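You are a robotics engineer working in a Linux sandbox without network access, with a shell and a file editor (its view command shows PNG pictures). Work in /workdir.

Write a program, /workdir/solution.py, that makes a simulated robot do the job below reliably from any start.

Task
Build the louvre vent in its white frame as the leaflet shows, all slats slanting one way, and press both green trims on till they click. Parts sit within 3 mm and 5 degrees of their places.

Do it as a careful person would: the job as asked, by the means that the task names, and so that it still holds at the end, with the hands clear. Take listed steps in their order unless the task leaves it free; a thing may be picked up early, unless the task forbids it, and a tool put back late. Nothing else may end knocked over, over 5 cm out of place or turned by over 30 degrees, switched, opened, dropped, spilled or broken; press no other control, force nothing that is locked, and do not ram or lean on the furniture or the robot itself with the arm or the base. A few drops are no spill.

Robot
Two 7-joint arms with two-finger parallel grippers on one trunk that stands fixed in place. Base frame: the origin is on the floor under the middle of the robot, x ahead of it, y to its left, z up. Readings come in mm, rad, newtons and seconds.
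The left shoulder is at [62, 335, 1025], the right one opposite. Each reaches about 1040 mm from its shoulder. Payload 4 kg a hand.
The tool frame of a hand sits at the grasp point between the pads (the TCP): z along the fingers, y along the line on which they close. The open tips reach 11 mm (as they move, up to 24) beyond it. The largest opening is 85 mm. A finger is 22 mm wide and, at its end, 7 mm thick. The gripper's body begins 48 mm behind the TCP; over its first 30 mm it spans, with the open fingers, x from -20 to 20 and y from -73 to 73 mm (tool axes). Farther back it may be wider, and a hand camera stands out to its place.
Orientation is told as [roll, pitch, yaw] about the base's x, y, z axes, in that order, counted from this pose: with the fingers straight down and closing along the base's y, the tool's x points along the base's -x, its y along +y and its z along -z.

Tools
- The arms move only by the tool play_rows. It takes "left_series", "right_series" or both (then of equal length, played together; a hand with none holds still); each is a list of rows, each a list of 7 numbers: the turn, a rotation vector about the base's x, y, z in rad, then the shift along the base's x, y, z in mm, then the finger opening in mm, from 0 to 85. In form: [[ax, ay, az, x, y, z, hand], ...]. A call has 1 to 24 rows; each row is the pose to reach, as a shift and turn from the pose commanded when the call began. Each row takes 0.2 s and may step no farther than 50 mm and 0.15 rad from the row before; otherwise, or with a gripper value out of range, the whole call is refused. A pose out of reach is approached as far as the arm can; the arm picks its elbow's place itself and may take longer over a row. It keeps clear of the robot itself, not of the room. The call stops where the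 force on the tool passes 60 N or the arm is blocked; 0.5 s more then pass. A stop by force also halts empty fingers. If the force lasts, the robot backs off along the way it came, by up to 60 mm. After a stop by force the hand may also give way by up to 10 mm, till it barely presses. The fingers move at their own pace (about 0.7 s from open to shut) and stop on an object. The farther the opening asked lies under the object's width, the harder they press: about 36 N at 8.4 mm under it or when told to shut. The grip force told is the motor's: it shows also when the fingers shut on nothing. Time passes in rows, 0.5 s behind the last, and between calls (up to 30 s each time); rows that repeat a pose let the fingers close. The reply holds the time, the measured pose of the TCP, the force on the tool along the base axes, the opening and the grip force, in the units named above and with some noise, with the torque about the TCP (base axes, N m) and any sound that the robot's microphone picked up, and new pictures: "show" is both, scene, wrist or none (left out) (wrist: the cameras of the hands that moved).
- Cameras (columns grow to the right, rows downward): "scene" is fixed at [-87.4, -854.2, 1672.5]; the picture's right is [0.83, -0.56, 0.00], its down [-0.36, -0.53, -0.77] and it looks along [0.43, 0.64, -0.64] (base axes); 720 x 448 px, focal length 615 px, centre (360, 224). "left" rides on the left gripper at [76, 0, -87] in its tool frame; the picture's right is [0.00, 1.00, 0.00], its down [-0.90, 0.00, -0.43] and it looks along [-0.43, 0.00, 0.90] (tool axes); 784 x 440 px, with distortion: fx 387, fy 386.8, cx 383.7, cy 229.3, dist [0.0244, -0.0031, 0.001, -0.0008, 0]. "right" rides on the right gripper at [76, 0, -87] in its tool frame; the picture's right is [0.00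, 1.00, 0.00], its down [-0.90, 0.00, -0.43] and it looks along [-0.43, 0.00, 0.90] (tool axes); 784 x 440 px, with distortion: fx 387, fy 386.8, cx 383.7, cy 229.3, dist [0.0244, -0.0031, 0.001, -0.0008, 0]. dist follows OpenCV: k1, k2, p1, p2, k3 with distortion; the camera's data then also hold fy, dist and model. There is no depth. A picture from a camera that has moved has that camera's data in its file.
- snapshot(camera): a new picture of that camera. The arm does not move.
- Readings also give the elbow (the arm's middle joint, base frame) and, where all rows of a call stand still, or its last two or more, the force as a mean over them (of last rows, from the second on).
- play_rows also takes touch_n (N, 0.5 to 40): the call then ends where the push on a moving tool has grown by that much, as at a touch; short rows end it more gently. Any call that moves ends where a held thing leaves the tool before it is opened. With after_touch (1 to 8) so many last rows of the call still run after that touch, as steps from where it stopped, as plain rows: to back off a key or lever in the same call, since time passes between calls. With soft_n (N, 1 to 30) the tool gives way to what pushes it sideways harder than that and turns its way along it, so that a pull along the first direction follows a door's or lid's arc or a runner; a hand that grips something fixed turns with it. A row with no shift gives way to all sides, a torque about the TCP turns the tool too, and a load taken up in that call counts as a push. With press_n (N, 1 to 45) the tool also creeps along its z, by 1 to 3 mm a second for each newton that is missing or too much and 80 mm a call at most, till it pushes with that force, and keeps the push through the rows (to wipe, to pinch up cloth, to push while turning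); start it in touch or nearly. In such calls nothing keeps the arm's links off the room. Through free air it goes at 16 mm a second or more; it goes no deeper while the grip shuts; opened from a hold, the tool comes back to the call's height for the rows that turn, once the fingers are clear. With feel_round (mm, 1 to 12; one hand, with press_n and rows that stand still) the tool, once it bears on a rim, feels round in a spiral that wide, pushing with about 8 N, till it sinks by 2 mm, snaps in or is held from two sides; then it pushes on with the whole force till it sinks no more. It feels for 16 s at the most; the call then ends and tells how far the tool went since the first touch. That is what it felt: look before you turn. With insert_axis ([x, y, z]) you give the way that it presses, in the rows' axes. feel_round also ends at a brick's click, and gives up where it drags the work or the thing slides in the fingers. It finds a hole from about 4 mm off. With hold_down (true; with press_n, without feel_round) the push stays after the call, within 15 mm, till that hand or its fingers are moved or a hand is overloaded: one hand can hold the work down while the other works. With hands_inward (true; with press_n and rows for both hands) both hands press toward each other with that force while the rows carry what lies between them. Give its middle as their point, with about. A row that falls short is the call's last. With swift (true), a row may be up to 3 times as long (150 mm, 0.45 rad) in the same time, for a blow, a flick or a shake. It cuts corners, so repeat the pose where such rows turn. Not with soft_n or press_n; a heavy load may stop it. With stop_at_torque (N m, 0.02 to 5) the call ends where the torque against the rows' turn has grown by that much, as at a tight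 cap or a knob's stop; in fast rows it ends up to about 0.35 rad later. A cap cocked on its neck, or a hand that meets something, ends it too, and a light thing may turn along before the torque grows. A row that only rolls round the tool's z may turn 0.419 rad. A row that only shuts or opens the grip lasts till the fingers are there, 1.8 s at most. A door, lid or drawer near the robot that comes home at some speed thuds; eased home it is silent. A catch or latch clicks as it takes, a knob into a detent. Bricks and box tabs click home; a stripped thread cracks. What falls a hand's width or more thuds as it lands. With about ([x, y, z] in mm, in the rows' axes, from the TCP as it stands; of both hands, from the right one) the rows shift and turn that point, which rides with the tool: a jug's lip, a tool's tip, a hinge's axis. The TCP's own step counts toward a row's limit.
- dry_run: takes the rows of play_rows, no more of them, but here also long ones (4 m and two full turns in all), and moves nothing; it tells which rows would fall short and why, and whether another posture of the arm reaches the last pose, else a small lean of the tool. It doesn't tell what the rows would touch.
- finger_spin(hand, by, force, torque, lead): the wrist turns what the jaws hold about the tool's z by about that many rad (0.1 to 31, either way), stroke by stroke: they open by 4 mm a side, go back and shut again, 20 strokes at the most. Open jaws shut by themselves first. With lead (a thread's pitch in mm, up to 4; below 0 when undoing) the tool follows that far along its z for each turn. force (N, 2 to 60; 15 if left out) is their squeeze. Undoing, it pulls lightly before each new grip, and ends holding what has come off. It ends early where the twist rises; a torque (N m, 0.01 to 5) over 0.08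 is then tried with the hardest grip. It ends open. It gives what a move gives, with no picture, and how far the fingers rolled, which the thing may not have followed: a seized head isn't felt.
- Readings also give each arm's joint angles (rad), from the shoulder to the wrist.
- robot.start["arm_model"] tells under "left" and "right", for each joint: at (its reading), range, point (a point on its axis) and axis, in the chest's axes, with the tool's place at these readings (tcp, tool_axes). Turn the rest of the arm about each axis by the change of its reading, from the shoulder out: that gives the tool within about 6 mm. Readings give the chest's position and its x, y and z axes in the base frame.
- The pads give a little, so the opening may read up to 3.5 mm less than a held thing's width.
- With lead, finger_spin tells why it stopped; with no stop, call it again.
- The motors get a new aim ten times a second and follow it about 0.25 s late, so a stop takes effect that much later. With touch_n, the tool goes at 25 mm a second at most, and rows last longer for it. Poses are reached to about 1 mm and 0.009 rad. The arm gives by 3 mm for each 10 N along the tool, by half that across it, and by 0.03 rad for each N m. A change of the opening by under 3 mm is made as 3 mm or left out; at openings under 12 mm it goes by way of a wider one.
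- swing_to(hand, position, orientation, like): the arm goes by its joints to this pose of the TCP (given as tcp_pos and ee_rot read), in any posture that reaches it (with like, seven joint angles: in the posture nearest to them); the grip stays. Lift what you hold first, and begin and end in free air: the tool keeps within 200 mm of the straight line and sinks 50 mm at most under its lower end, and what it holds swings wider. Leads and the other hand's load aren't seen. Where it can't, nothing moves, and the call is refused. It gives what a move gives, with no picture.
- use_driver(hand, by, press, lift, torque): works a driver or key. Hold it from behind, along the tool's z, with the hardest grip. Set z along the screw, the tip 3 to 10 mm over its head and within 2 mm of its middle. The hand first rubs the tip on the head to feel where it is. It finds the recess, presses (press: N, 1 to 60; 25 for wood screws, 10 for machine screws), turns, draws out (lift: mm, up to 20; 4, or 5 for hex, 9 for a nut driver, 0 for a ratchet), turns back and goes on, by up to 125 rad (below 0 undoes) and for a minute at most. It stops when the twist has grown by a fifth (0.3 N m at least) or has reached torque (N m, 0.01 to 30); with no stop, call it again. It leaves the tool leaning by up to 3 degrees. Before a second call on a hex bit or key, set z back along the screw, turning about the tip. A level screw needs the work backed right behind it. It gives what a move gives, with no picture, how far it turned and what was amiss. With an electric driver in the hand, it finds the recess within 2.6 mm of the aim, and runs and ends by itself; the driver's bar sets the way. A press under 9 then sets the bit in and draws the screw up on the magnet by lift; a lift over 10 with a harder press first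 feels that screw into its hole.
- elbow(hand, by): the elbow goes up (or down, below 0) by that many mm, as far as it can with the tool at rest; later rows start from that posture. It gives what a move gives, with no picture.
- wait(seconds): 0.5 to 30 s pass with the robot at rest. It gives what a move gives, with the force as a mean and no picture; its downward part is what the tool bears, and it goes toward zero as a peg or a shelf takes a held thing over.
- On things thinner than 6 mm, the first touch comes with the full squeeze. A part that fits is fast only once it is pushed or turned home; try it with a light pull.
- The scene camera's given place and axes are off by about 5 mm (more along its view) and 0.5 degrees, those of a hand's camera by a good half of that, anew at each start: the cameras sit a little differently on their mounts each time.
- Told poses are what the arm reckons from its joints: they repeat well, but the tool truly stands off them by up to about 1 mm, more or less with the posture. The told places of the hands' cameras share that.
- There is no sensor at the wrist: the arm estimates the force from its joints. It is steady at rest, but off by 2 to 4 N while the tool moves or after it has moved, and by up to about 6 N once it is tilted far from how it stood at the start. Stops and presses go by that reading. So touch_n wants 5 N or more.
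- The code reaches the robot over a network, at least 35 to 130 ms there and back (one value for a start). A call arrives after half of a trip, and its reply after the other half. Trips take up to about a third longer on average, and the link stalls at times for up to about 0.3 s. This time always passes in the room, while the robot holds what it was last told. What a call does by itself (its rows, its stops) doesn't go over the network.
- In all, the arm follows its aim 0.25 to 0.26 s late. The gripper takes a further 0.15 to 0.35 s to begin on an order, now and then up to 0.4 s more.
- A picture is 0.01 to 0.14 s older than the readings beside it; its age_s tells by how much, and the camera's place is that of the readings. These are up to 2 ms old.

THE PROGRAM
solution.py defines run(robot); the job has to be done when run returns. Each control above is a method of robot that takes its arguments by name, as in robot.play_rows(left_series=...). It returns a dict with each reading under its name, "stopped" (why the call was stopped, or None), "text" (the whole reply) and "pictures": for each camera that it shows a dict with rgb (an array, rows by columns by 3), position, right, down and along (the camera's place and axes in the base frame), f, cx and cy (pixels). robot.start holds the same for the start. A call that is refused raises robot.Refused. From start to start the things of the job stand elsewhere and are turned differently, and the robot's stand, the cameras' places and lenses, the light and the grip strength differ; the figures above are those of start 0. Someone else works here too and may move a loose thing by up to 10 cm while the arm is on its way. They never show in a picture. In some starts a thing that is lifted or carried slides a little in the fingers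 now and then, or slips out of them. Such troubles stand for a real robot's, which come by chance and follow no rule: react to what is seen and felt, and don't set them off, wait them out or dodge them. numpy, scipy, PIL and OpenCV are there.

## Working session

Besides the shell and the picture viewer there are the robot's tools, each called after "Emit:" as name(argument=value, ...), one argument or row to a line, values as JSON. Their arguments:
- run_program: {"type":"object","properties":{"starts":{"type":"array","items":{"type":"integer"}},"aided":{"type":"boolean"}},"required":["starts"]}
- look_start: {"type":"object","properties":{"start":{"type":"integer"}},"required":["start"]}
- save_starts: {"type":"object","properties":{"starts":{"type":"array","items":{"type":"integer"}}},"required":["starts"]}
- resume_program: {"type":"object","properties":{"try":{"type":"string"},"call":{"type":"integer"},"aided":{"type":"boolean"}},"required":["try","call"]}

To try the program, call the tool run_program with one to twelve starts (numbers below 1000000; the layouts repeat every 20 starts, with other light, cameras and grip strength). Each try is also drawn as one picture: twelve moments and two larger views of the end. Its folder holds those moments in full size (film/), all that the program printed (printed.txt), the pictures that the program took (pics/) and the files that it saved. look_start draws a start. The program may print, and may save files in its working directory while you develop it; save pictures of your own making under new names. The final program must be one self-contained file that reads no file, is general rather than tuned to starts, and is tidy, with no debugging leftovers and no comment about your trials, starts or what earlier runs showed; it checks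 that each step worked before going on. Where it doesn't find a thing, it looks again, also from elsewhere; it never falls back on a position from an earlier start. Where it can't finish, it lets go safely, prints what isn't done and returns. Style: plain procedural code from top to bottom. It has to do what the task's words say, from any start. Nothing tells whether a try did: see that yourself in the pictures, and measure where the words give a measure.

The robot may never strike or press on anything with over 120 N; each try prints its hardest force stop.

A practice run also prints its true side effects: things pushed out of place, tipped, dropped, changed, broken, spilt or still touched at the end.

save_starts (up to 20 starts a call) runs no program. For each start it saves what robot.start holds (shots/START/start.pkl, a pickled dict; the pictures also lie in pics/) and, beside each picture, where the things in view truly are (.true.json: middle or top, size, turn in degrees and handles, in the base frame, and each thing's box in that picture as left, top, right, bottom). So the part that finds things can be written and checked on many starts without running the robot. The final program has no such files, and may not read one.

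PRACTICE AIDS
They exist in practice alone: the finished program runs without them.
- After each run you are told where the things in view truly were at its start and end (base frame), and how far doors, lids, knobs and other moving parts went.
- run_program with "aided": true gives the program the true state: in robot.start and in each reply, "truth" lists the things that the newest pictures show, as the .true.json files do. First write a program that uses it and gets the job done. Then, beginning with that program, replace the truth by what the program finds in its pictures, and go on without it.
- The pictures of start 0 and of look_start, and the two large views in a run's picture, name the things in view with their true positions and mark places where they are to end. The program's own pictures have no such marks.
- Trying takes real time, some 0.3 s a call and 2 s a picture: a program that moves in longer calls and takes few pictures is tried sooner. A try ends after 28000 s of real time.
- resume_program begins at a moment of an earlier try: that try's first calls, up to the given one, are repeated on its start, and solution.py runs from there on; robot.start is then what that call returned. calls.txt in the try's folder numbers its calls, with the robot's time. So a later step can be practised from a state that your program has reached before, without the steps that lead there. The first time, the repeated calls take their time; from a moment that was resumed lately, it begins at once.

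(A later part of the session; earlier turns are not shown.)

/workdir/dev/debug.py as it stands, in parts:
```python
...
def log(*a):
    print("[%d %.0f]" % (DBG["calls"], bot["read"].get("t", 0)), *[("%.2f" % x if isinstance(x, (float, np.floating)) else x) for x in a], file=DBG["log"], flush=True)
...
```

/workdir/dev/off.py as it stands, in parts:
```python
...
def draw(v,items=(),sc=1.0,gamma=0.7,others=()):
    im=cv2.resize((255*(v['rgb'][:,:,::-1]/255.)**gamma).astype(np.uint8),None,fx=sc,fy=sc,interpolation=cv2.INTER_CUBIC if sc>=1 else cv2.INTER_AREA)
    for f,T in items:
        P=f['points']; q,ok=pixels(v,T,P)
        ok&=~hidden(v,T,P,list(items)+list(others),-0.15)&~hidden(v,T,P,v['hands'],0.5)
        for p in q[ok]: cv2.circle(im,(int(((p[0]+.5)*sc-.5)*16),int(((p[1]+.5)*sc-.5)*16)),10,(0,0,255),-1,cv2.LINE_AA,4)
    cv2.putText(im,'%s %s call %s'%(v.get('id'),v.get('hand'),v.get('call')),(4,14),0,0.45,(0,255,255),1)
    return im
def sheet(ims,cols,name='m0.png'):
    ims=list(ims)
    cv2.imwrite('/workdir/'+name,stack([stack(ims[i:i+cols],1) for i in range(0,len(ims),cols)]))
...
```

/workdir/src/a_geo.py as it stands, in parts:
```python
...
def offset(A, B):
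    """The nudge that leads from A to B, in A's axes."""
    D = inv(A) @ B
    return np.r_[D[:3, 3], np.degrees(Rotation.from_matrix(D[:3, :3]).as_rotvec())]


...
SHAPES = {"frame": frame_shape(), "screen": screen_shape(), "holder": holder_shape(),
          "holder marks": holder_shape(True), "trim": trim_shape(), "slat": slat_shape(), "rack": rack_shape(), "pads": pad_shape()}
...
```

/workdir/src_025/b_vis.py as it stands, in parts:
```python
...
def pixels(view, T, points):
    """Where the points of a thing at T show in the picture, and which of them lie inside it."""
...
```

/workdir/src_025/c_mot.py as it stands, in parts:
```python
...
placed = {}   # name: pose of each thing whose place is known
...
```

```bash
cd /workdir && grep -n "" runs/031_start9/log.txt | awk -F'[][ ]' '$2>=370 && $2<=432' | grep -v "anchor\|fallen" | cut -c1-190 | head -70; ls runs/031_start9 | head -30; cat dev/off.py; sed -n 1,200p dev/debug.py
```

```text
609:[370 879]   still there 0.77 0.96 [ 0.05  0.06  0.04 -0.07  0.23  0.07]
610:[371 881]   gap 2.90 28.50 [0.5, -0.3, 1.2]
611:[371 881]   way out [   0    5   42  105 1363   25]
614:[378 896]   held slat 0.70 0.96 0.59 [-0.04 -0.31  0.93  0.23 -0.05 -0.01] [-0.06 -0.05  0.26  0.18  0.03  0.01] [0.27 0.2  0.13]
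615:[378 896]   held slat 2.50 0.90 0.76 [-0.04 -0.36  1.26  0.87 -0.05 -0.02] [-0.08 -0.03 -0.    0.   -0.    0.  ] [0.26 0.2  0.11]
616:[378 896]   slid [ 0.24 -0.51  1.42 -0.02  0.86 -0.18]
617:[379 899]   before [-0.65 -0.75 30.34 -0.13  0.05 -0.11] [0.8, 1.9, -1.0]
618:[380 901]   after [ 0.27 -0.35  1.04  0.17 -0.12 -0.16] [-1.0, -1.2, 3.8]
620:[381 902]   seated slat 0.91 [-0.03 -0.29  0.57 -0.09 -0.05  0.01] [0.91 0.91] 0.00
622:[384 907]   seated slat 0.69 [-0.03  0.09  0.13  0.01 -0.06 -0.  ] [0.69 0.69] 0.00
623:[384 907] cpu 312.41 real 1080.82
624:[384 907] STEP slat 8
625:[384 907]   plan slat loose 7 2.15 right side 0 [ 0.    0.    0.   12.   42.5  16.   90.07]
626:[384 907]   plan slat loose 7 2.15 right side 0 [ 0.    0.    0.   12.   42.5  16.   90.07]
627:[388 915]     refine slat 0.52 0.92 0.00 [  82.37 -292.63    8.17   -0.1     0.11   -0.19] [0.31 0.63 1.12]
628:[388 915]   near look slat loose 7 0.52 [ 3.43  9.33 -0.07 -0.02  0.02 -0.22]
629:[388 915]   plan slat loose 7 2.16 right side 0 [ 0.    0.    0.   12.   42.42 16.   89.85]
630:[390 917]     refine slat 0.50 0.83 0.00 [  81.98 -283.78    8.19   -0.11    0.2    -0.07] [0.31 0.55 1.15]
631:[390 917]   near look slat loose 7 0.50 [-0.43  8.85  0.03 -0.01  0.09  0.12]
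632:[390 917]   plan slat loose 7 2.16 right side 0 [ 0.    0.    0.   12.   42.43 16.   89.97]
633:[392 918]     refine slat 0.50 0.80 0.00 [  81.93 -279.74    8.13   -0.11    0.26   -0.12] [0.31 0.54 1.15]
634:[392 918]   near look slat loose 7 0.50 [-0.05  4.03 -0.05 -0.    0.05 -0.05]
635:[395 922]   still there 0.64 0.87 [ 0.07 -0.    0.02 -0.01  0.02 -0.16]
636:[396 924]   at grip [ 0.46  0.19 -0.04 -0.14 -0.11 -0.14] [1.0, 0.3, -0.3]
637:[397 925]   still there 0.69 0.92 [-0.09 -0.    0.12 -0.01  0.36  0.29]
638:[398 927]   gap 2.90 28.80 [-2.6, -1.4, 0.8]
639:[398 927]   way out [  0   5 375 530  20 152]
642:[404 940]   held slat 0.70 0.72 0.14 [-0.04 -0.23  0.2   0.17 -0.04 -0.01] [-0.04 -0.06  0.03  0.06 -0.    0.  ] [0.29 0.36 0.11]
643:[404 940]   held slat 2.50 0.71 0.16 [-0.04 -0.74  0.28  0.36 -0.04 -0.01] [-0.04 -0.02 -0.   -0.   -0.    0.01] [0.29 0.38 0.11]
644:[404 940]   held slat 7 0.70 0.15 [-0.04 -0.81  0.29  0.37 -0.04 -0.01] [-0.05  0.    0.   -0.   -0.    0.01] [0.29 0.39 0.11]
647:[407 943]   held slat 0.70 0.72 0.15 [-0.05 -0.24  0.17  0.14 -0.05 -0.01] [-0.04 -0.08  0.02  0.04 -0.    0.  ] [0.29 0.36 0.11]
648:[407 943]   held slat 2.50 0.70 0.20 [-0.05 -0.65  0.23  0.29 -0.05 -0.01] [-0.04 -0.    0.   -0.   -0.    0.01] [0.29 0.37 0.11]
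649:[407 943]   held slat 7 0.71 0.17 [-0.05 -0.72  0.23  0.29 -0.05 -0.01] [-0.04  0.01 -0.   -0.   -0.    0.01] [0.29 0.37 0.11]
652:[410 947]   held slat 0.70 0.71 0.13 [-0.05 -0.21  0.14  0.16 -0.06 -0.01] [-0.04 -0.04  0.02  0.05 -0.    0.  ] [0.29 0.35 0.11]
653:[410 947]   held slat 2.50 0.70 0.18 [-0.05 -1.43  0.18  0.28 -0.06 -0.01] [-0.04  0.05  0.01  0.01 -0.    0.01] [0.29 0.4  0.11]
654:[410 947]   held slat 7 0.68 0.15 [-0.05 -0.78  0.19  0.29 -0.05 -0.01] [-0.04  0.    0.   -0.   -0.    0.01] [0.29 0.39 0.11]
657:[413 950]   held slat 0.70 0.72 0.14 [-0.05 -0.21  0.15  0.17 -0.04 -0.02] [-0.04 -0.08  0.02  0.06 -0.    0.  ] [0.29 0.36 0.11]
658:[413 950]   held slat 2.50 0.75 0.17 [-0.05 -1.39  0.22  0.34 -0.05 -0.01] [-0.04  0.09  0.01  0.01 -0.    0.01] [0.29 0.41 0.11]
659:[413 950]   held slat 7 0.71 0.17 [-0.04 -0.7   0.25  0.41 -0.04 -0.01] [-0.05  0.    0.    0.   -0.    0.01] [0.29 0.38 0.11]
660:[415 956]   lay down [-140.    0.    0.    0.    0.  180.]
661:[418 967]    reply play_rows ["stopped in row 21 (right hand): TOUCH"]
666:[430 990]     bred [0.62 0.62 0.61 0.6  0.59 0.58]
671:[430 990]   not found slat 0.00 [-140.88   16.55    0.68   -0.26    0.15    0.21] up [-0. -0.  1.]
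c_holder_far.pkl
c_holder_near.pkl
c_screen.pkl
c_slat_1.pkl
c_slat_2.pkl
c_slat_3.pkl
c_slat_4.pkl
c_slat_5.pkl
c_slat_6.pkl
c_slat_7.pkl
c_slat_8.pkl
calls.txt
f008.pkl
f010.pkl
f012.pkl
f017.pkl
f024.pkl
f026.pkl
f028.pkl
f033.pkl
f040.pkl
f044.pkl
f046.pkl
f048.pkl
f053.pkl
f055.pkl
f056.pkl
f060.pkl
f067.pkl
f071.pkl
import sys,glob,json,time,pickle,os
sys.path.insert(0,'/workdir/dev')
from tools import stack, L
for _f in sorted(glob.glob('/workdir/src/[a-f]_*.py')): exec(compile(open(_f).read(),_f,'exec'))
np.set_printoptions(precision=2,suppress=True,linewidth=220)
def log(*a): print(*[("%.2f" % x if isinstance(x, (float, np.floating)) else x) for x in a])
def V(run,n):
    d=glob.glob('/workdir/runs/'+run+'*')[0] if not os.path.isdir('/workdir/runs/'+run) else '/workdir/runs/'+run
    v=L('%s/v%03d.pkl'%(d,n)); rgb=cv2.imdecode(v['jpg'],1)[:,:,::-1]
    v['rgb']=rgb; v['image']=cv2.GaussianBlur(rgb.astype(np.float32),(0,0),0.6); return v
def draw(v,items=(),sc=1.0,gamma=0.7,others=()):
    im=cv2.resize((255*(v['rgb'][:,:,::-1]/255.)**gamma).astype(np.uint8),None,fx=sc,fy=sc,interpolation=cv2.INTER_CUBIC if sc>=1 else cv2.INTER_AREA)
    for f,T in items:
        P=f['points']; q,ok=pixels(v,T,P)
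        ok&=~hidden(v,T,P,list(items)+list(others),-0.15)&~hidden(v,T,P,v['hands'],0.5)
        for p in q[ok]: cv2.circle(im,(int(((p[0]+.5)*sc-.5)*16),int(((p[1]+.5)*sc-.5)*16)),10,(0,0,255),-1,cv2.LINE_AA,4)
    cv2.putText(im,'%s %s call %s'%(v.get('id'),v.get('hand'),v.get('call')),(4,14),0,0.45,(0,255,255),1)
    return im
def sheet(ims,cols,name='m0.png'):
    ims=list(ims)
    cv2.imwrite('/workdir/'+name,stack([stack(ims[i:i+cols],1) for i in range(0,len(ims),cols)]))
def truth(s): return json.load(open(f'/workdir/shots/{s%20}/pics/000_scene.true.json'))['things']
def note(*a,**k): pass
def RD(run): return glob.glob('/workdir/runs/'+run+'*')[0] if not os.path.isdir('/workdir/runs/'+run) else '/workdir/runs/'+run
def show_fit(run,n,sc=1.0):
    f=L('%s/f%03d.pkl'%(RD(run),n)); ims=[]
    for i,P in f['views']:
        v=V(run,i); v['pose']=P
        ims.append(draw(v,[(SHAPES[f['kind']],f['T']),(SHAPES['frame'],v['placed']['frame'])],sc,others=[(SHAPES[k.split()[0]],T) for k,T in v['placed'].items() if k!='frame']))
    return ims
if __name__=='__main__' and sys.argv[1]=='f':
    sc=float(sys.argv[3]); sheet(sum([show_fit(sys.argv[2],int(n),sc) for n in sys.argv[4:]],[]),max(1,int(1600/(784*sc))))
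elif __name__=='__main__':
    run=sys.argv[1]; sc=float(sys.argv[2]); ns=[]
    for a in sys.argv[3:]:
        ns+=list(range(int(a.split('-')[0]),int(a.split('-')[-1])+1))
    sheet([draw(V(run,n),sc=sc) for n in ns],max(1,int(1600/(784*sc))))


import pickle, time
np.set_printoptions(precision=2, suppress=True, linewidth=220)
DBG = {"n": 0, "calls": 0, "t0": time.time(), "log": open("log.txt", "w")}
def log(*a):
    print("[%d %.0f]" % (DBG["calls"], bot["read"].get("t", 0)), *[("%.2f" % x if isinstance(x, (float, np.floating)) else x) for x in a], file=DBG["log"], flush=True)
def trace(control, arguments, reply):
    DBG["calls"] += 1
    usual = ("t:", "chest", "stops so far") + tuple(h + k for h in ("left", "right") for k in ("_tcp_pos", "_ee_rot", "_force", "_mean force", "_ft_torque", "_finger_gap", "_gripper_force", "_joint angles", "_elbow", " joints allow"))
    extra = [l for l in reply["text"].splitlines() if l.strip() and not l.startswith(usual) and not l.startswith(("picture", "pics/"))]
    try:
        P = []
        for h in ("left", "right"):
            w = put(tool(h), (0, 0, -310)); e = np.array(bot["read"][h + "_elbow"]); t = put(tool(h), (0, 0, -100))
            P.append(np.r_[np.linspace(e, w, 12), np.linspace(w, t, 8)])
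        arms = norm(P[0][:, None] - P[1], axis=-1).min() - 100
        hands = 999
        if norm((tool("left") - tool("right"))[:3, 3]) < 330:
            Q = put(inv(tool("right")) @ tool("left"), skin(hand_shape(opening("left")))[::7]); B = hand_shape(opening("right"))["boxes"]
            hands = norm(np.maximum(np.maximum(B[:, 0] - Q[:, None], Q[:, None] - B[:, 1]), 0), axis=-1).min()
        if arms < 60 or hands < 8: log("   CLOSE arms", arms, "hands", hands)
    except Exception as e: log("ERR", e)
    if extra: log("   reply", control, str(extra).replace("the force on the tool changed by as much as was asked; the commanded pose now lies on the row's line, as far along as the tool got", "TOUCH"))
def keep(view, hand):
    DBG["n"] += 1
    view["id"] = DBG["n"]
    slim = {k: v for k, v in view.items() if k not in ("image", "masks", "hands")}
    slim["hands"] = [({"boxes": s["boxes"]}, T) for s, T in view["hands"]]
    rgb = bot["read"]["pictures"][hand]["rgb"]
    slim["jpg"] = cv2.imencode(".jpg", rgb[:, :, ::-1], [cv2.IMWRITE_JPEG_QUALITY, 97, cv2.IMWRITE_JPEG_SAMPLING_FACTOR, cv2.IMWRITE_JPEG_SAMPLING_FACTOR_444])[1]
    slim["told"] = view_of(bot["read"]["pictures"][hand])["pose"]
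    slim["read"] = {k: v for k, v in bot["read"].items() if k not in ("pictures", "arm_model")}
    slim["placed"] = dict(placed)
    slim["hand"] = hand; slim["call"] = DBG["calls"]; slim["mount"] = dict(bot["mount"])
    pickle.dump(slim, open("v%03d.pkl" % DBG["n"], "wb"))
def note(kind, T, views, **k):
    pickle.dump({**k, "kind": kind, "T": T, "views": [(v["id"], v["pose"]) for v in views]}, open("f%03d.pkl" % views[0]["id"], "wb"))
STOP = 99
RESUME = None
def checkpoint(name):
    pickle.dump({"placed": placed, "mount": bot["mount"], "aim": bot["aim"], "grip": bot["grip"], "calls": DBG["calls"]}, open("c_%s.pkl" % name.replace(" ", "_"), "wb"))
    log("cpu", time.process_time(), "real", time.time() - DBG["t0"])
def resume():
    st = pickle.loads(RESUME)
    placed.update(st["placed"]); bot.update(mount=st["mount"], aim=st["aim"], grip=st["grip"]); DBG["calls"] = st["calls"]
    if "chest position" not in bot["read"]: bot["read"]["chest position"] = [0, 0, 1024.6]

DROP = {"plan": lambda kind: None, "rows": None}
def arm_drop(hand, kind):
    DROP.update(rows=DROP["plan"](kind), hand=hand, kind=kind)
def inject(control, arguments):
    key = str(DROP.get("hand")) + "_series"
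    if DROP["rows"] is None or control != "play_rows" or key not in arguments: return None
    rows = [list(r) for r in arguments[key]]
    if len(rows) <= DROP["rows"]:
        DROP["rows"] -= len(rows); return None
    k = DROP["rows"]; DROP["rows"] = None
    width = bot["read"][DROP["hand"] + "_finger_gap"]
    rows = rows[:min(k + 3, 23)]
    for r in rows[k:]: r[6] = max(12.5, width + 5)
    bot["robot"].play_rows(**{key: rows + rows[-1:]}); DBG["calls"] += 1
    reply = dict(bot["robot"].play_rows(**{key: [[0] * 7] * 3}))
    reply["stopped"] = "INJECTED DROP"; reply["text"] += "\nINJECTED DROP"
    return reply
```

```bash
cd /workdir && tail -15 runs/031_start0/log.txt | cut -c1-250
```

```text
[34 88]   seated screen 0.53 [ 0.19 -0.14 -0.13  0.04  0.05  0.01] [0.53 0.02 1.  ] 0.00
[34 88] cpu 19.33 real 99.37
[34 88] STEP holder far
[34 88]   plan holder loose 0 2.17 left side 0 [  0.     0.     0.    12.    43.53   9.5  266.21]
[34 88]   plan holder loose 0 2.17 left side 0 [  0.     0.     0.    12.    43.53   9.5  266.21]
[38 94]     refine holder 0.97 0.97 0.85 [-137.11   28.63   -0.11    0.04    0.08   -3.84] [0.24 0.28 0.55]
[38 94]     refine holder 0.92 0.97 0.00 [-137.57   21.81   -0.09    0.13   -0.07  176.15] [0.24 0.28 0.53]
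[38 94]   near look holder loose 0 0.97 [ 0.12 -0.21  0.32 -0.01 -0.01  0.02]
[41 98]   still there 0.95 0.94 [-0.25 -0.07  0.35 -0.09 -0.05 -0.01]
[42 100]   at grip [ 0.14 -0.01 -0.27  0.15 -0.04  0.18] [-1.1, 0.0, 0.6]
[43 101]   still there 0.93 0.86 [-0.15 -0.25  0.19 -0.05 -0.04  0.01]
[44 103]   gap 12.00 35.50 [-1.6, 0.1, 1.1]
[44 103]   way out [  0   5  10  15 299  25]
[44 103] drop at 19
[50 116]    reply play_rows ['INJECTED DROP']
```

```bash
cd /workdir && python3 - <<'E'
import sys
sys.argv=['x']
from dev.off import *
import glob
ids=[]
for f in sorted(glob.glob('runs/031_start9/v*.pkl')):
    v=L(f)
    if 386<=v['call']<=431: ids.append(v['id']); print(v['id'],v['hand'],v['call'])
sel=[i for i in ids]
ims=[draw(V('031_start9',i),sc=0.66) for i in sel[:7]+sel[-4:]+[sel[7]]]
sheet(ims,3)
E
```

```text
124 right 388
125 right 390
126 right 392
127 right 395
128 right 397
129 right 403
130 left 404
131 right 406
132 left 407
133 right 409
134 left 410
135 right 412
136 left 413
137 right 424
138 right 426
139 right 428
140 right 430
```

View /workdir/m0.png

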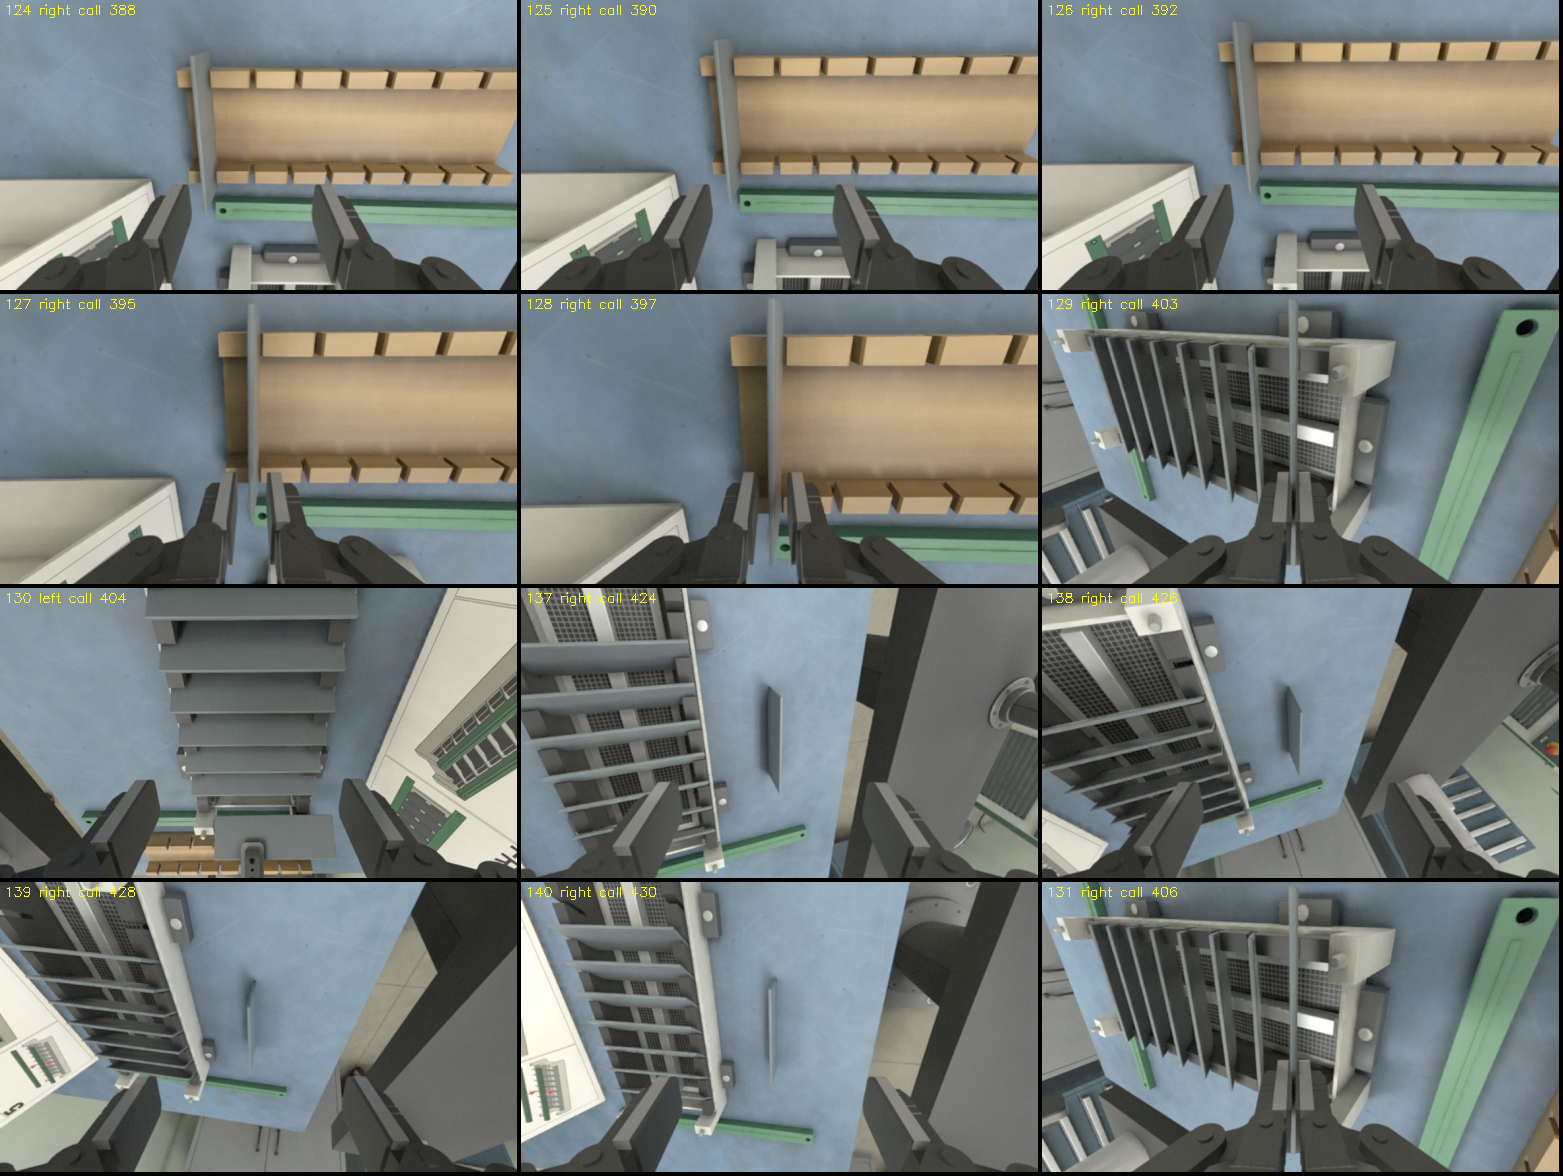

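```bash
cd /workdir && python3 - <<'E'
import sys
sys.argv=['x']
from dev.off import *
ims=[]
for i in (124,125,126,127):
    v=V('031_start9',i); placed.clear(); placed.update(v['placed'])
    T=placed['slat loose 7']
    print(offset(placed['frame'],T), offset(placed['frame'],placed['rack']))
    im=draw(v,[(SHAPES['slat'],T),(SHAPES['rack'],placed['rack'])],sc=2.5)
    q,_=pixels(v,T,np.array([[0,0,20.]])); x=int(q[0,0]*2.5)
    ims.append(im[:900,x-200:x+200])
sheet(ims,4)
E
grep -n "near look slat\|^.*rack" runs/031_start9/log.txt | cut -c1-140
```

```text
[  78.95 -301.96    8.26   -0.08    0.1     0.02] [ -40.07 -302.02    0.46   -0.08    0.1     0.02]
[  82.37 -292.63    8.17   -0.1     0.11   -0.19] [ -40.07 -302.02    0.46   -0.08    0.1     0.02]
[  81.98 -283.78    8.19   -0.11    0.2    -0.07] [ -40.07 -302.02    0.46   -0.08    0.1     0.02]
[  81.93 -279.74    8.13   -0.11    0.26   -0.12] [ -40.07 -302.02    0.46   -0.08    0.1     0.02]
19:[10 30] rack 0.85 [-6.84 -2.05  0.46 -0.08  0.1   0.07]
26:[10 30] rack [ 467.92 -331.7   740.35] 0.07
301:[151 400]   near look slat loose 0 0.77 [-0.19  0.25 -0.49 -0.03  0.02 -0.03]
322:[173 441]   near look slat loose 1 0.82 [-0.39  0.12 -0.57 -0.01 -0.05 -0.12]
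371:[197 512]   near look slat loose 0 0.77 [ 0.99  0.85  0.6  -0.11  0.05  0.04]
404:[233 579]   near look slat loose 2 0.82 [ 0.26  0.13 -0.64 -0.01 -0.08 -0.08]
426:[255 621]   near look slat loose 3 0.83 [-0.01 -0.09 -0.65 -0.04 -0.09 -0.06]
480:[276 680]   near look slat loose 0 0.81 [ 0.05  0.42 -0.65 -0.02 -0.11 -0.24]
501:[298 721]   near look slat loose 4 0.83 [ 0.21 -0.05 -0.64 -0.03 -0.09 -0.07]
524:[320 763]   near look slat loose 5 0.85 [-0.59 -1.   -0.66 -0.02 -0.11 -0.01]
547:[342 804]   near look slat loose 6 0.83 [ 0.18 -0.33 -0.62 -0.02 -0.11 -0.05]
606:[365 873]   near look slat loose 0 0.64 [-0.79  0.38 -0.72 -0.04  0.31  0.09]
628:[388 915]   near look slat loose 7 0.52 [ 3.43  9.33 -0.07 -0.02  0.02 -0.22]
631:[390 917]   near look slat loose 7 0.50 [-0.43  8.85  0.03 -0.01  0.09  0.12]
634:[392 918]   near look slat loose 7 0.50 [-0.05  4.03 -0.05 -0.    0.05 -0.05]
```

View /workdir/m0.png

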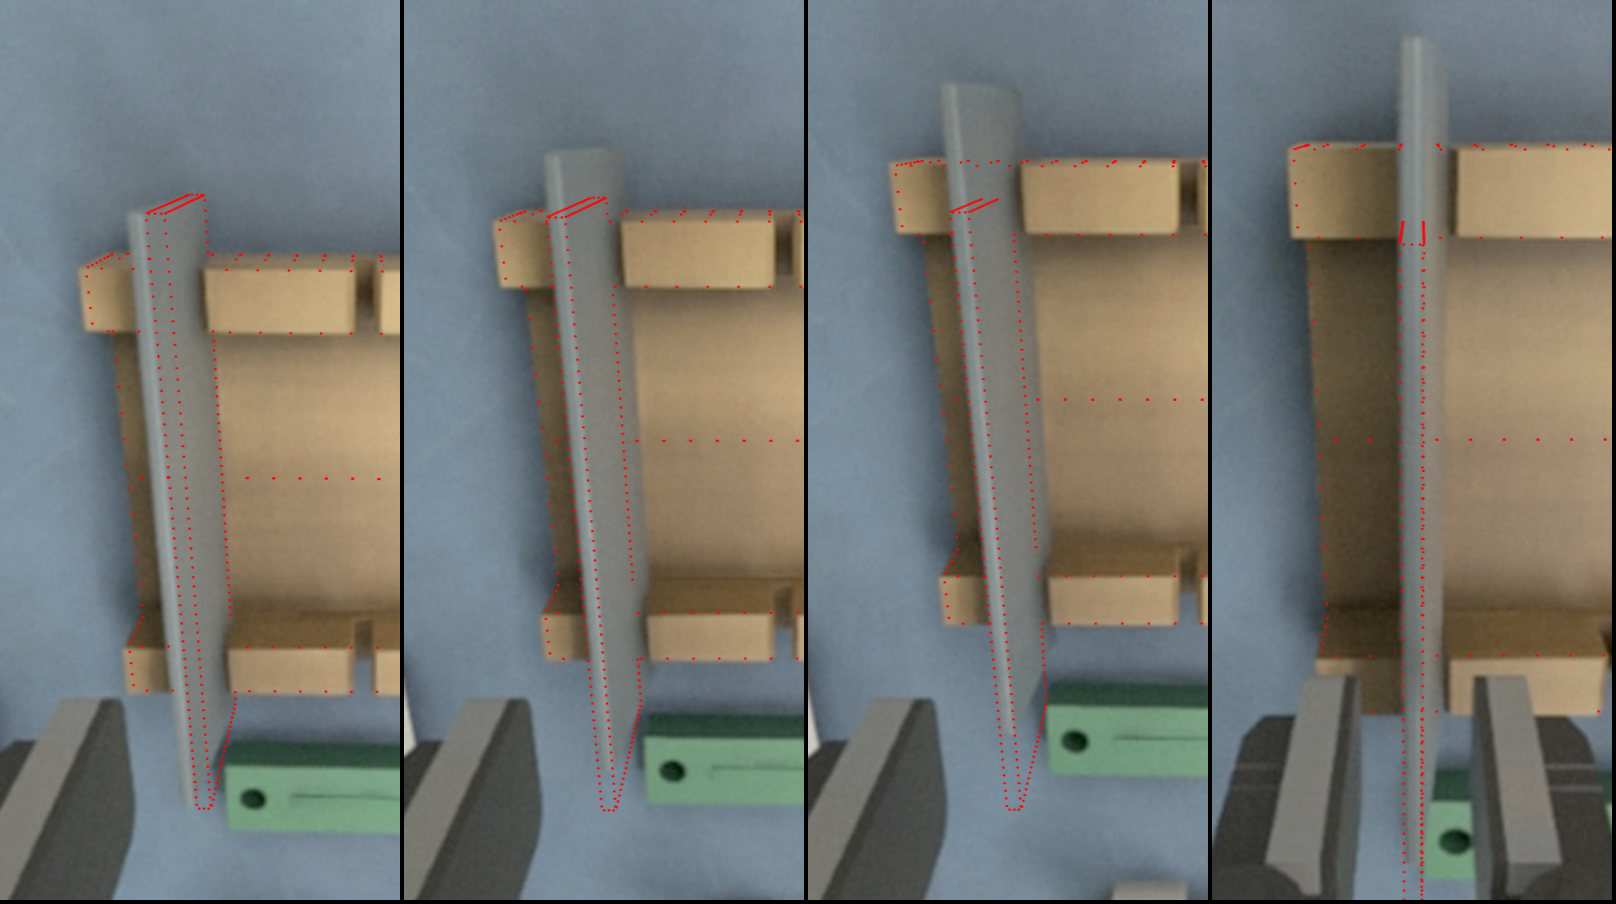

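```bash
cd /workdir && python3 - <<'E'
import glob,re,collections
rows=collections.OrderedDict()
for f in sorted(glob.glob('runs/0[23]*/log.txt')):
    for l in open(f):
        m=re.match(r'\[(\d+) \d+\]\s+fallen (\w+) ([\d.]+) (-?[\d.]+) ([\d.]+) (\w+) (\w+) \[(.*)\]',l)
        if not m: continue
        call,kind,match,marks,col,clash,borne,p=m.groups()
        match=float(match); col=float(col)
        if match>=0.55 and 0.06<col<=0.5 and clash=='False' and borne=='True':
            p=[float(x) for x in p.split()]
            key=(f.split('/')[1],kind,round(p[0]/15),round(p[1]/15))
            rows.setdefault(key,[]).append((match,col,int(call),p))
for k,v in rows.items():
    b=max(v); print(k[:2],len(v),b[0],b[1],b[2],[round(x) for x in b[3]])
E
```

```text
('031_start9', 'slat') 17 0.8 0.18 463 [-141, 23, 0, 0, 0, 0]
```

```bash
cd /workdir && dev/ev 031_start12 80 | cut -c1-150; dev/ev 031_start17 80 | cut -c1-150
```

```text
== 031_start12 The vent is built. 
[73 165] LOST holder [-62.24 -0.69 91.36 -0.01 0.11 -0.36]
[83 180] FOUND holder 0.89 [-147.29 -9.66 5.64 -0.41 89.48 0.4 ] up [-1. -0. 0.01]
[83 180] plan holder loose 0 6.58 right side -90 [33.33 0. 0. 12. 12. 9.5 90.5 ]
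[83 180] plan holder loose 0 6.58 right side -90 [33.33 0. 0. 12. 12. 9.5 90.5 ]
[98 239] in giver 0.85 [-0.18 0.88 0.42 0.05 -0.09 -0.18]
[204 458] LOST slat [ -57.13 -303.04 92.59 -0.24 -0.12 51.3 ]
[215 477] FOUND slat 0.78 [ -33.18 -331.2 24.06 -9.83 -88.64 15.99] up [ 0.96 -0.28 0.02]
[215 477] plan slat loose 0 14.69 right side 90 [-48.5 20. 0. 12. 9.36 7.86 93.74]
[215 477] plan slat loose 0 14.69 right side 90 [-48.5 20. 0. 12. 9.36 7.86 93.74]
[224 518] lay down [-144. 0. 1.5 0. -90. 0. ]
[238 544] FOUND slat 0.86 [-185.92 0.72 1.13 -0.06 90.6 -0.46] up [-1. -0.01 -0.01]
[238 544] plan slat loose 0 12.74 right side -90 [-32.33 0. 0. 12. 3. 3. 89.73]
[238 544] plan slat loose 0 13.22 right side -90 [-32.33 0. 0. 12. 3. 3. 89.73]
[251 588] lay down [-144. 0. 1.5 -127.28 0. 127.28]
[264 610] FOUND slat 0.75 [-114.98 33.77 0.67 41.66 -81.27 43.9 ] up [ 1. -0.01 0.03]
[264 610] plan slat loose 0 8.46 left side 90 [ 40.42 0. 0. 12. 3. 3. 145. ]
[264 610] plan slat loose 0 8.94 left side 90 [ 40.42 0. 0. 12. 3. 3. 145. ]
[282 669] in giver 0.95 [-0.32 1.62 0.18 0.05 0.17 -0.24]
[286 678] CLOSE arms 81.51 hands 6.50
[287 679] CLOSE arms 81.75 hands 6.66
[288 680] CLOSE arms 82.12 hands 7.06
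[289 682] CLOSE arms 82.09 hands 6.99
[451 980] LOST trim [-45.36 133.97 91.94 0.1 0.05 56.52]
[462 999] FOUND trim 0.98 [-47.15 178.32 44.33 -9.32 -17.04 59.88] up [ 0.16 -0.27 0.95]
== 031_start17 The vent is built. 
[22 77] LOST screen [ 0.84 20.04 92.15 -0.28 -0.26 173.74]
[32 93] FOUND screen 0.93 [-24.22 61.69 46.44 2.05 -12.82 -17.44] up [0.21 0.07 0.97]
[123 293] LOST slat [ -84.89 -111.03 90.95 12.05 -11.93 88.86]
[134 313] FOUND slat 0.68 [ -77.56 -155.17 5.17 48.41 -68.22 65.32] up [ 0.98 -0.07 0.21]
[134 313] plan slat loose 0 10.90 left side 90 [ 16.17 0. 0. 12. 2.17 2.17 165.14]
[152 373] in giver 0.94 [ 0.41 0.88 -0.24 -0.45 -0.57 -0.55]
[156 382] CLOSE arms 83.11 hands 7.83
[157 382] CLOSE arms 83.40 hands 7.99
[159 386] CLOSE arms 83.21 hands 5.79
[273 603] LOST slat [ 10.7 -302.69 92.63 -0.09 0.09 86.93]
[284 623] not found slat 0.00 [ -92.45 -454.9 0.62 -70.21 70.51 68.88] up [-1. 0.01 -0.02]
[292 647] FOUND slat 0.59 [ -21.39 -329.51 14.28 -54.39 57.15 65.99] up [-0.96 -0.08 0.28]
[293 675] UNTWIST right [0.653, 0.525, 1.117, 1.445, -0.469, 1.459, -1.114]
[304 698] FOUND slat 0.85 [ -23.38 -324.95 0.27 -62.12 65. 60.3 ] up [-0.99 -0.11 0.09]
[304 698] plan slat loose 0 None
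[325 757] plan slat loose 0 None
[347 799] plan slat loose 0 None
[347 799] plan slat loose 0 None
[347 799] DRAG right [138.31 -21.71 0. ] 44.97
[365 860] FOUND slat 0.82 [ 106.61 -337.61 -4.26 -52.83 59.79 75.03] up [-0.96 0.04 0.29]
[365 860] plan slat loose 0 13.27 right side -90 [-32.33 0. 0. 12. 3. 3. 176.04]
[365 860] plan slat loose 0 13.27 right side -90 [-32.33 0. 0. 12. 3. 3. 176.04]
[377 906] lay down [-144. 0. 1.5 -127.28 0. 127.28]
[393 940] FOUND slat 0.82 [-186.96 0.64 0.92 -0.88 89.51 0.26] up [-1. -0.01 0.01]
[393 940] plan slat loose 0 13.33 right side -90 [-32.33 0. 0. 12. 3. 3. -89.22]
[393 940] plan slat loose 0 13.34 right side -90 [-32.33 0. 0. 12. 3. 3. -89.22]
[407 991] lay down [-186. 0. 1.5 -0. 90. 0. ]
[422 1020] FOUND slat 0.75 [-187.86 2.54 -2.59 -0.33 84.06 -0.16] up [-0.99 -0.01 0.1 ]
[422 1020] plan slat loose 0 13.34 right side -90 [-32.33 0. 0. 12. 3. 3. -89.84]
[422 1020] plan slat loose 0 13.52 right side -90 [-32.33 0. 0. 12. 3. 3. -89.84]
[436 1071] lay down [-186. 0. 1.5 -0. 90. 0. ]
[451 1100] FOUND slat 0.84 [-143.15 1.6 1.51 -0.36 -90.39 0.4 ] up [ 1. -0.01 -0.01]
[451 1100] plan slat loose 0 7.98 left side 90 [32.33 0. 0. 12. 3. 3. 90.08]
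[451 1100] plan slat loose 0 8.50 left side 90 [-40.42 0. 0. 12. 3. 3. 90.08]
[471 1164] in giver 0.91 [-0.67 0.96 -0.57 0.45 0.24 -0.02]
[475 1172] CLOSE arms 81.99 hands 6.73
[476 1173] CLOSE arms 81.86 hands 6.67
[477 1175] CLOSE arms 81.56 hands 6.90
[478 1176] CLOSE arms 81.88 hands 4.76
[493 1207] UNTWIST right [0.637, 0.515, 1.084, 1.438, -0.45, 1.459, -1.131]
[551 1300] LOST trim [ -68.97 126.73 92.46 -0.08 0.15 -123.95]
[562 1319] FOUND trim 0.97 [-77.24 136.41 41.89 -10.64 -12.87 67.22] up [ 0.08 -0.26 0.96]
```

```bash
cd /workdir && python3 - <<'E'
import glob,re,collections
rows=collections.OrderedDict()
for f in sorted(glob.glob('runs/0[123]*/log.txt')):
    for l in open(f):
        m=re.match(r'\[(\d+) \d+\]\s+refine (\w+) ([\d.]+) ([\d.]+) (-?[\d.]+) \[(.*?)\]',l)
        if not m: continue
        call,kind,match,col,marks,p=m.groups()
        match=float(match); col=float(col)
        if match>=0.45 and 0.06<col<=0.5:
            p=[float(x) for x in p.split()]
            key=(f.split('/')[1],kind,round(p[0]/15),round(p[1]/15))
            rows.setdefault(key,[]).append((match,col,int(call),p))
for k,v in rows.items():
    b=max(v); print(k[:2],len(v),b[0],b[1],b[2],[round(x) for x in b[3]])
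E
cat dev/ed.py
```

```text
('019_start0', 'trim') 1 0.46 0.47 238 [-66, -197, -1, 0, 0, -90]
('021_start1', 'slat') 1 0.7 0.45 439 [255, -161, 44, -1, 52, 6]
('021_start10', 'holder') 1 0.74 0.44 118 [87, -9, 6, 2, 91, -2]
('024_start21', 'screen') 1 0.61 0.16 32 [-34, 294, -5, 22, 26, -79]
('031_start7', 'slat') 1 0.72 0.47 115 [-131, -230, 0, 0, 0, -90]
def sub(f,a,b,n=1):
    s=open(f).read(); assert s.count(a)>=1,(f,a)
    if n==1: assert s.count(a)==1,(f,a,s.count(a))
    open(f,'w').write(s.replace(a,b))
def func(f,name,new):
    """replace a top-level function"""
    import re
    s=open(f).read(); i=s.index('\ndef %s('%name)+1
    m=re.search(r'\n\n\n(?=\S)',s[i:]); j=i+m.start()+1 if m else len(s)
    open(f,'w').write(s[:i]+new.strip('\n')+'\n'+s[j:])
a='src/a_geo.py'; b='src/b_vis.py'; c='src/c_mot.py'; d='src/d_find.py'; l='src/d_lost.py'; e='src/e_job.py'
```

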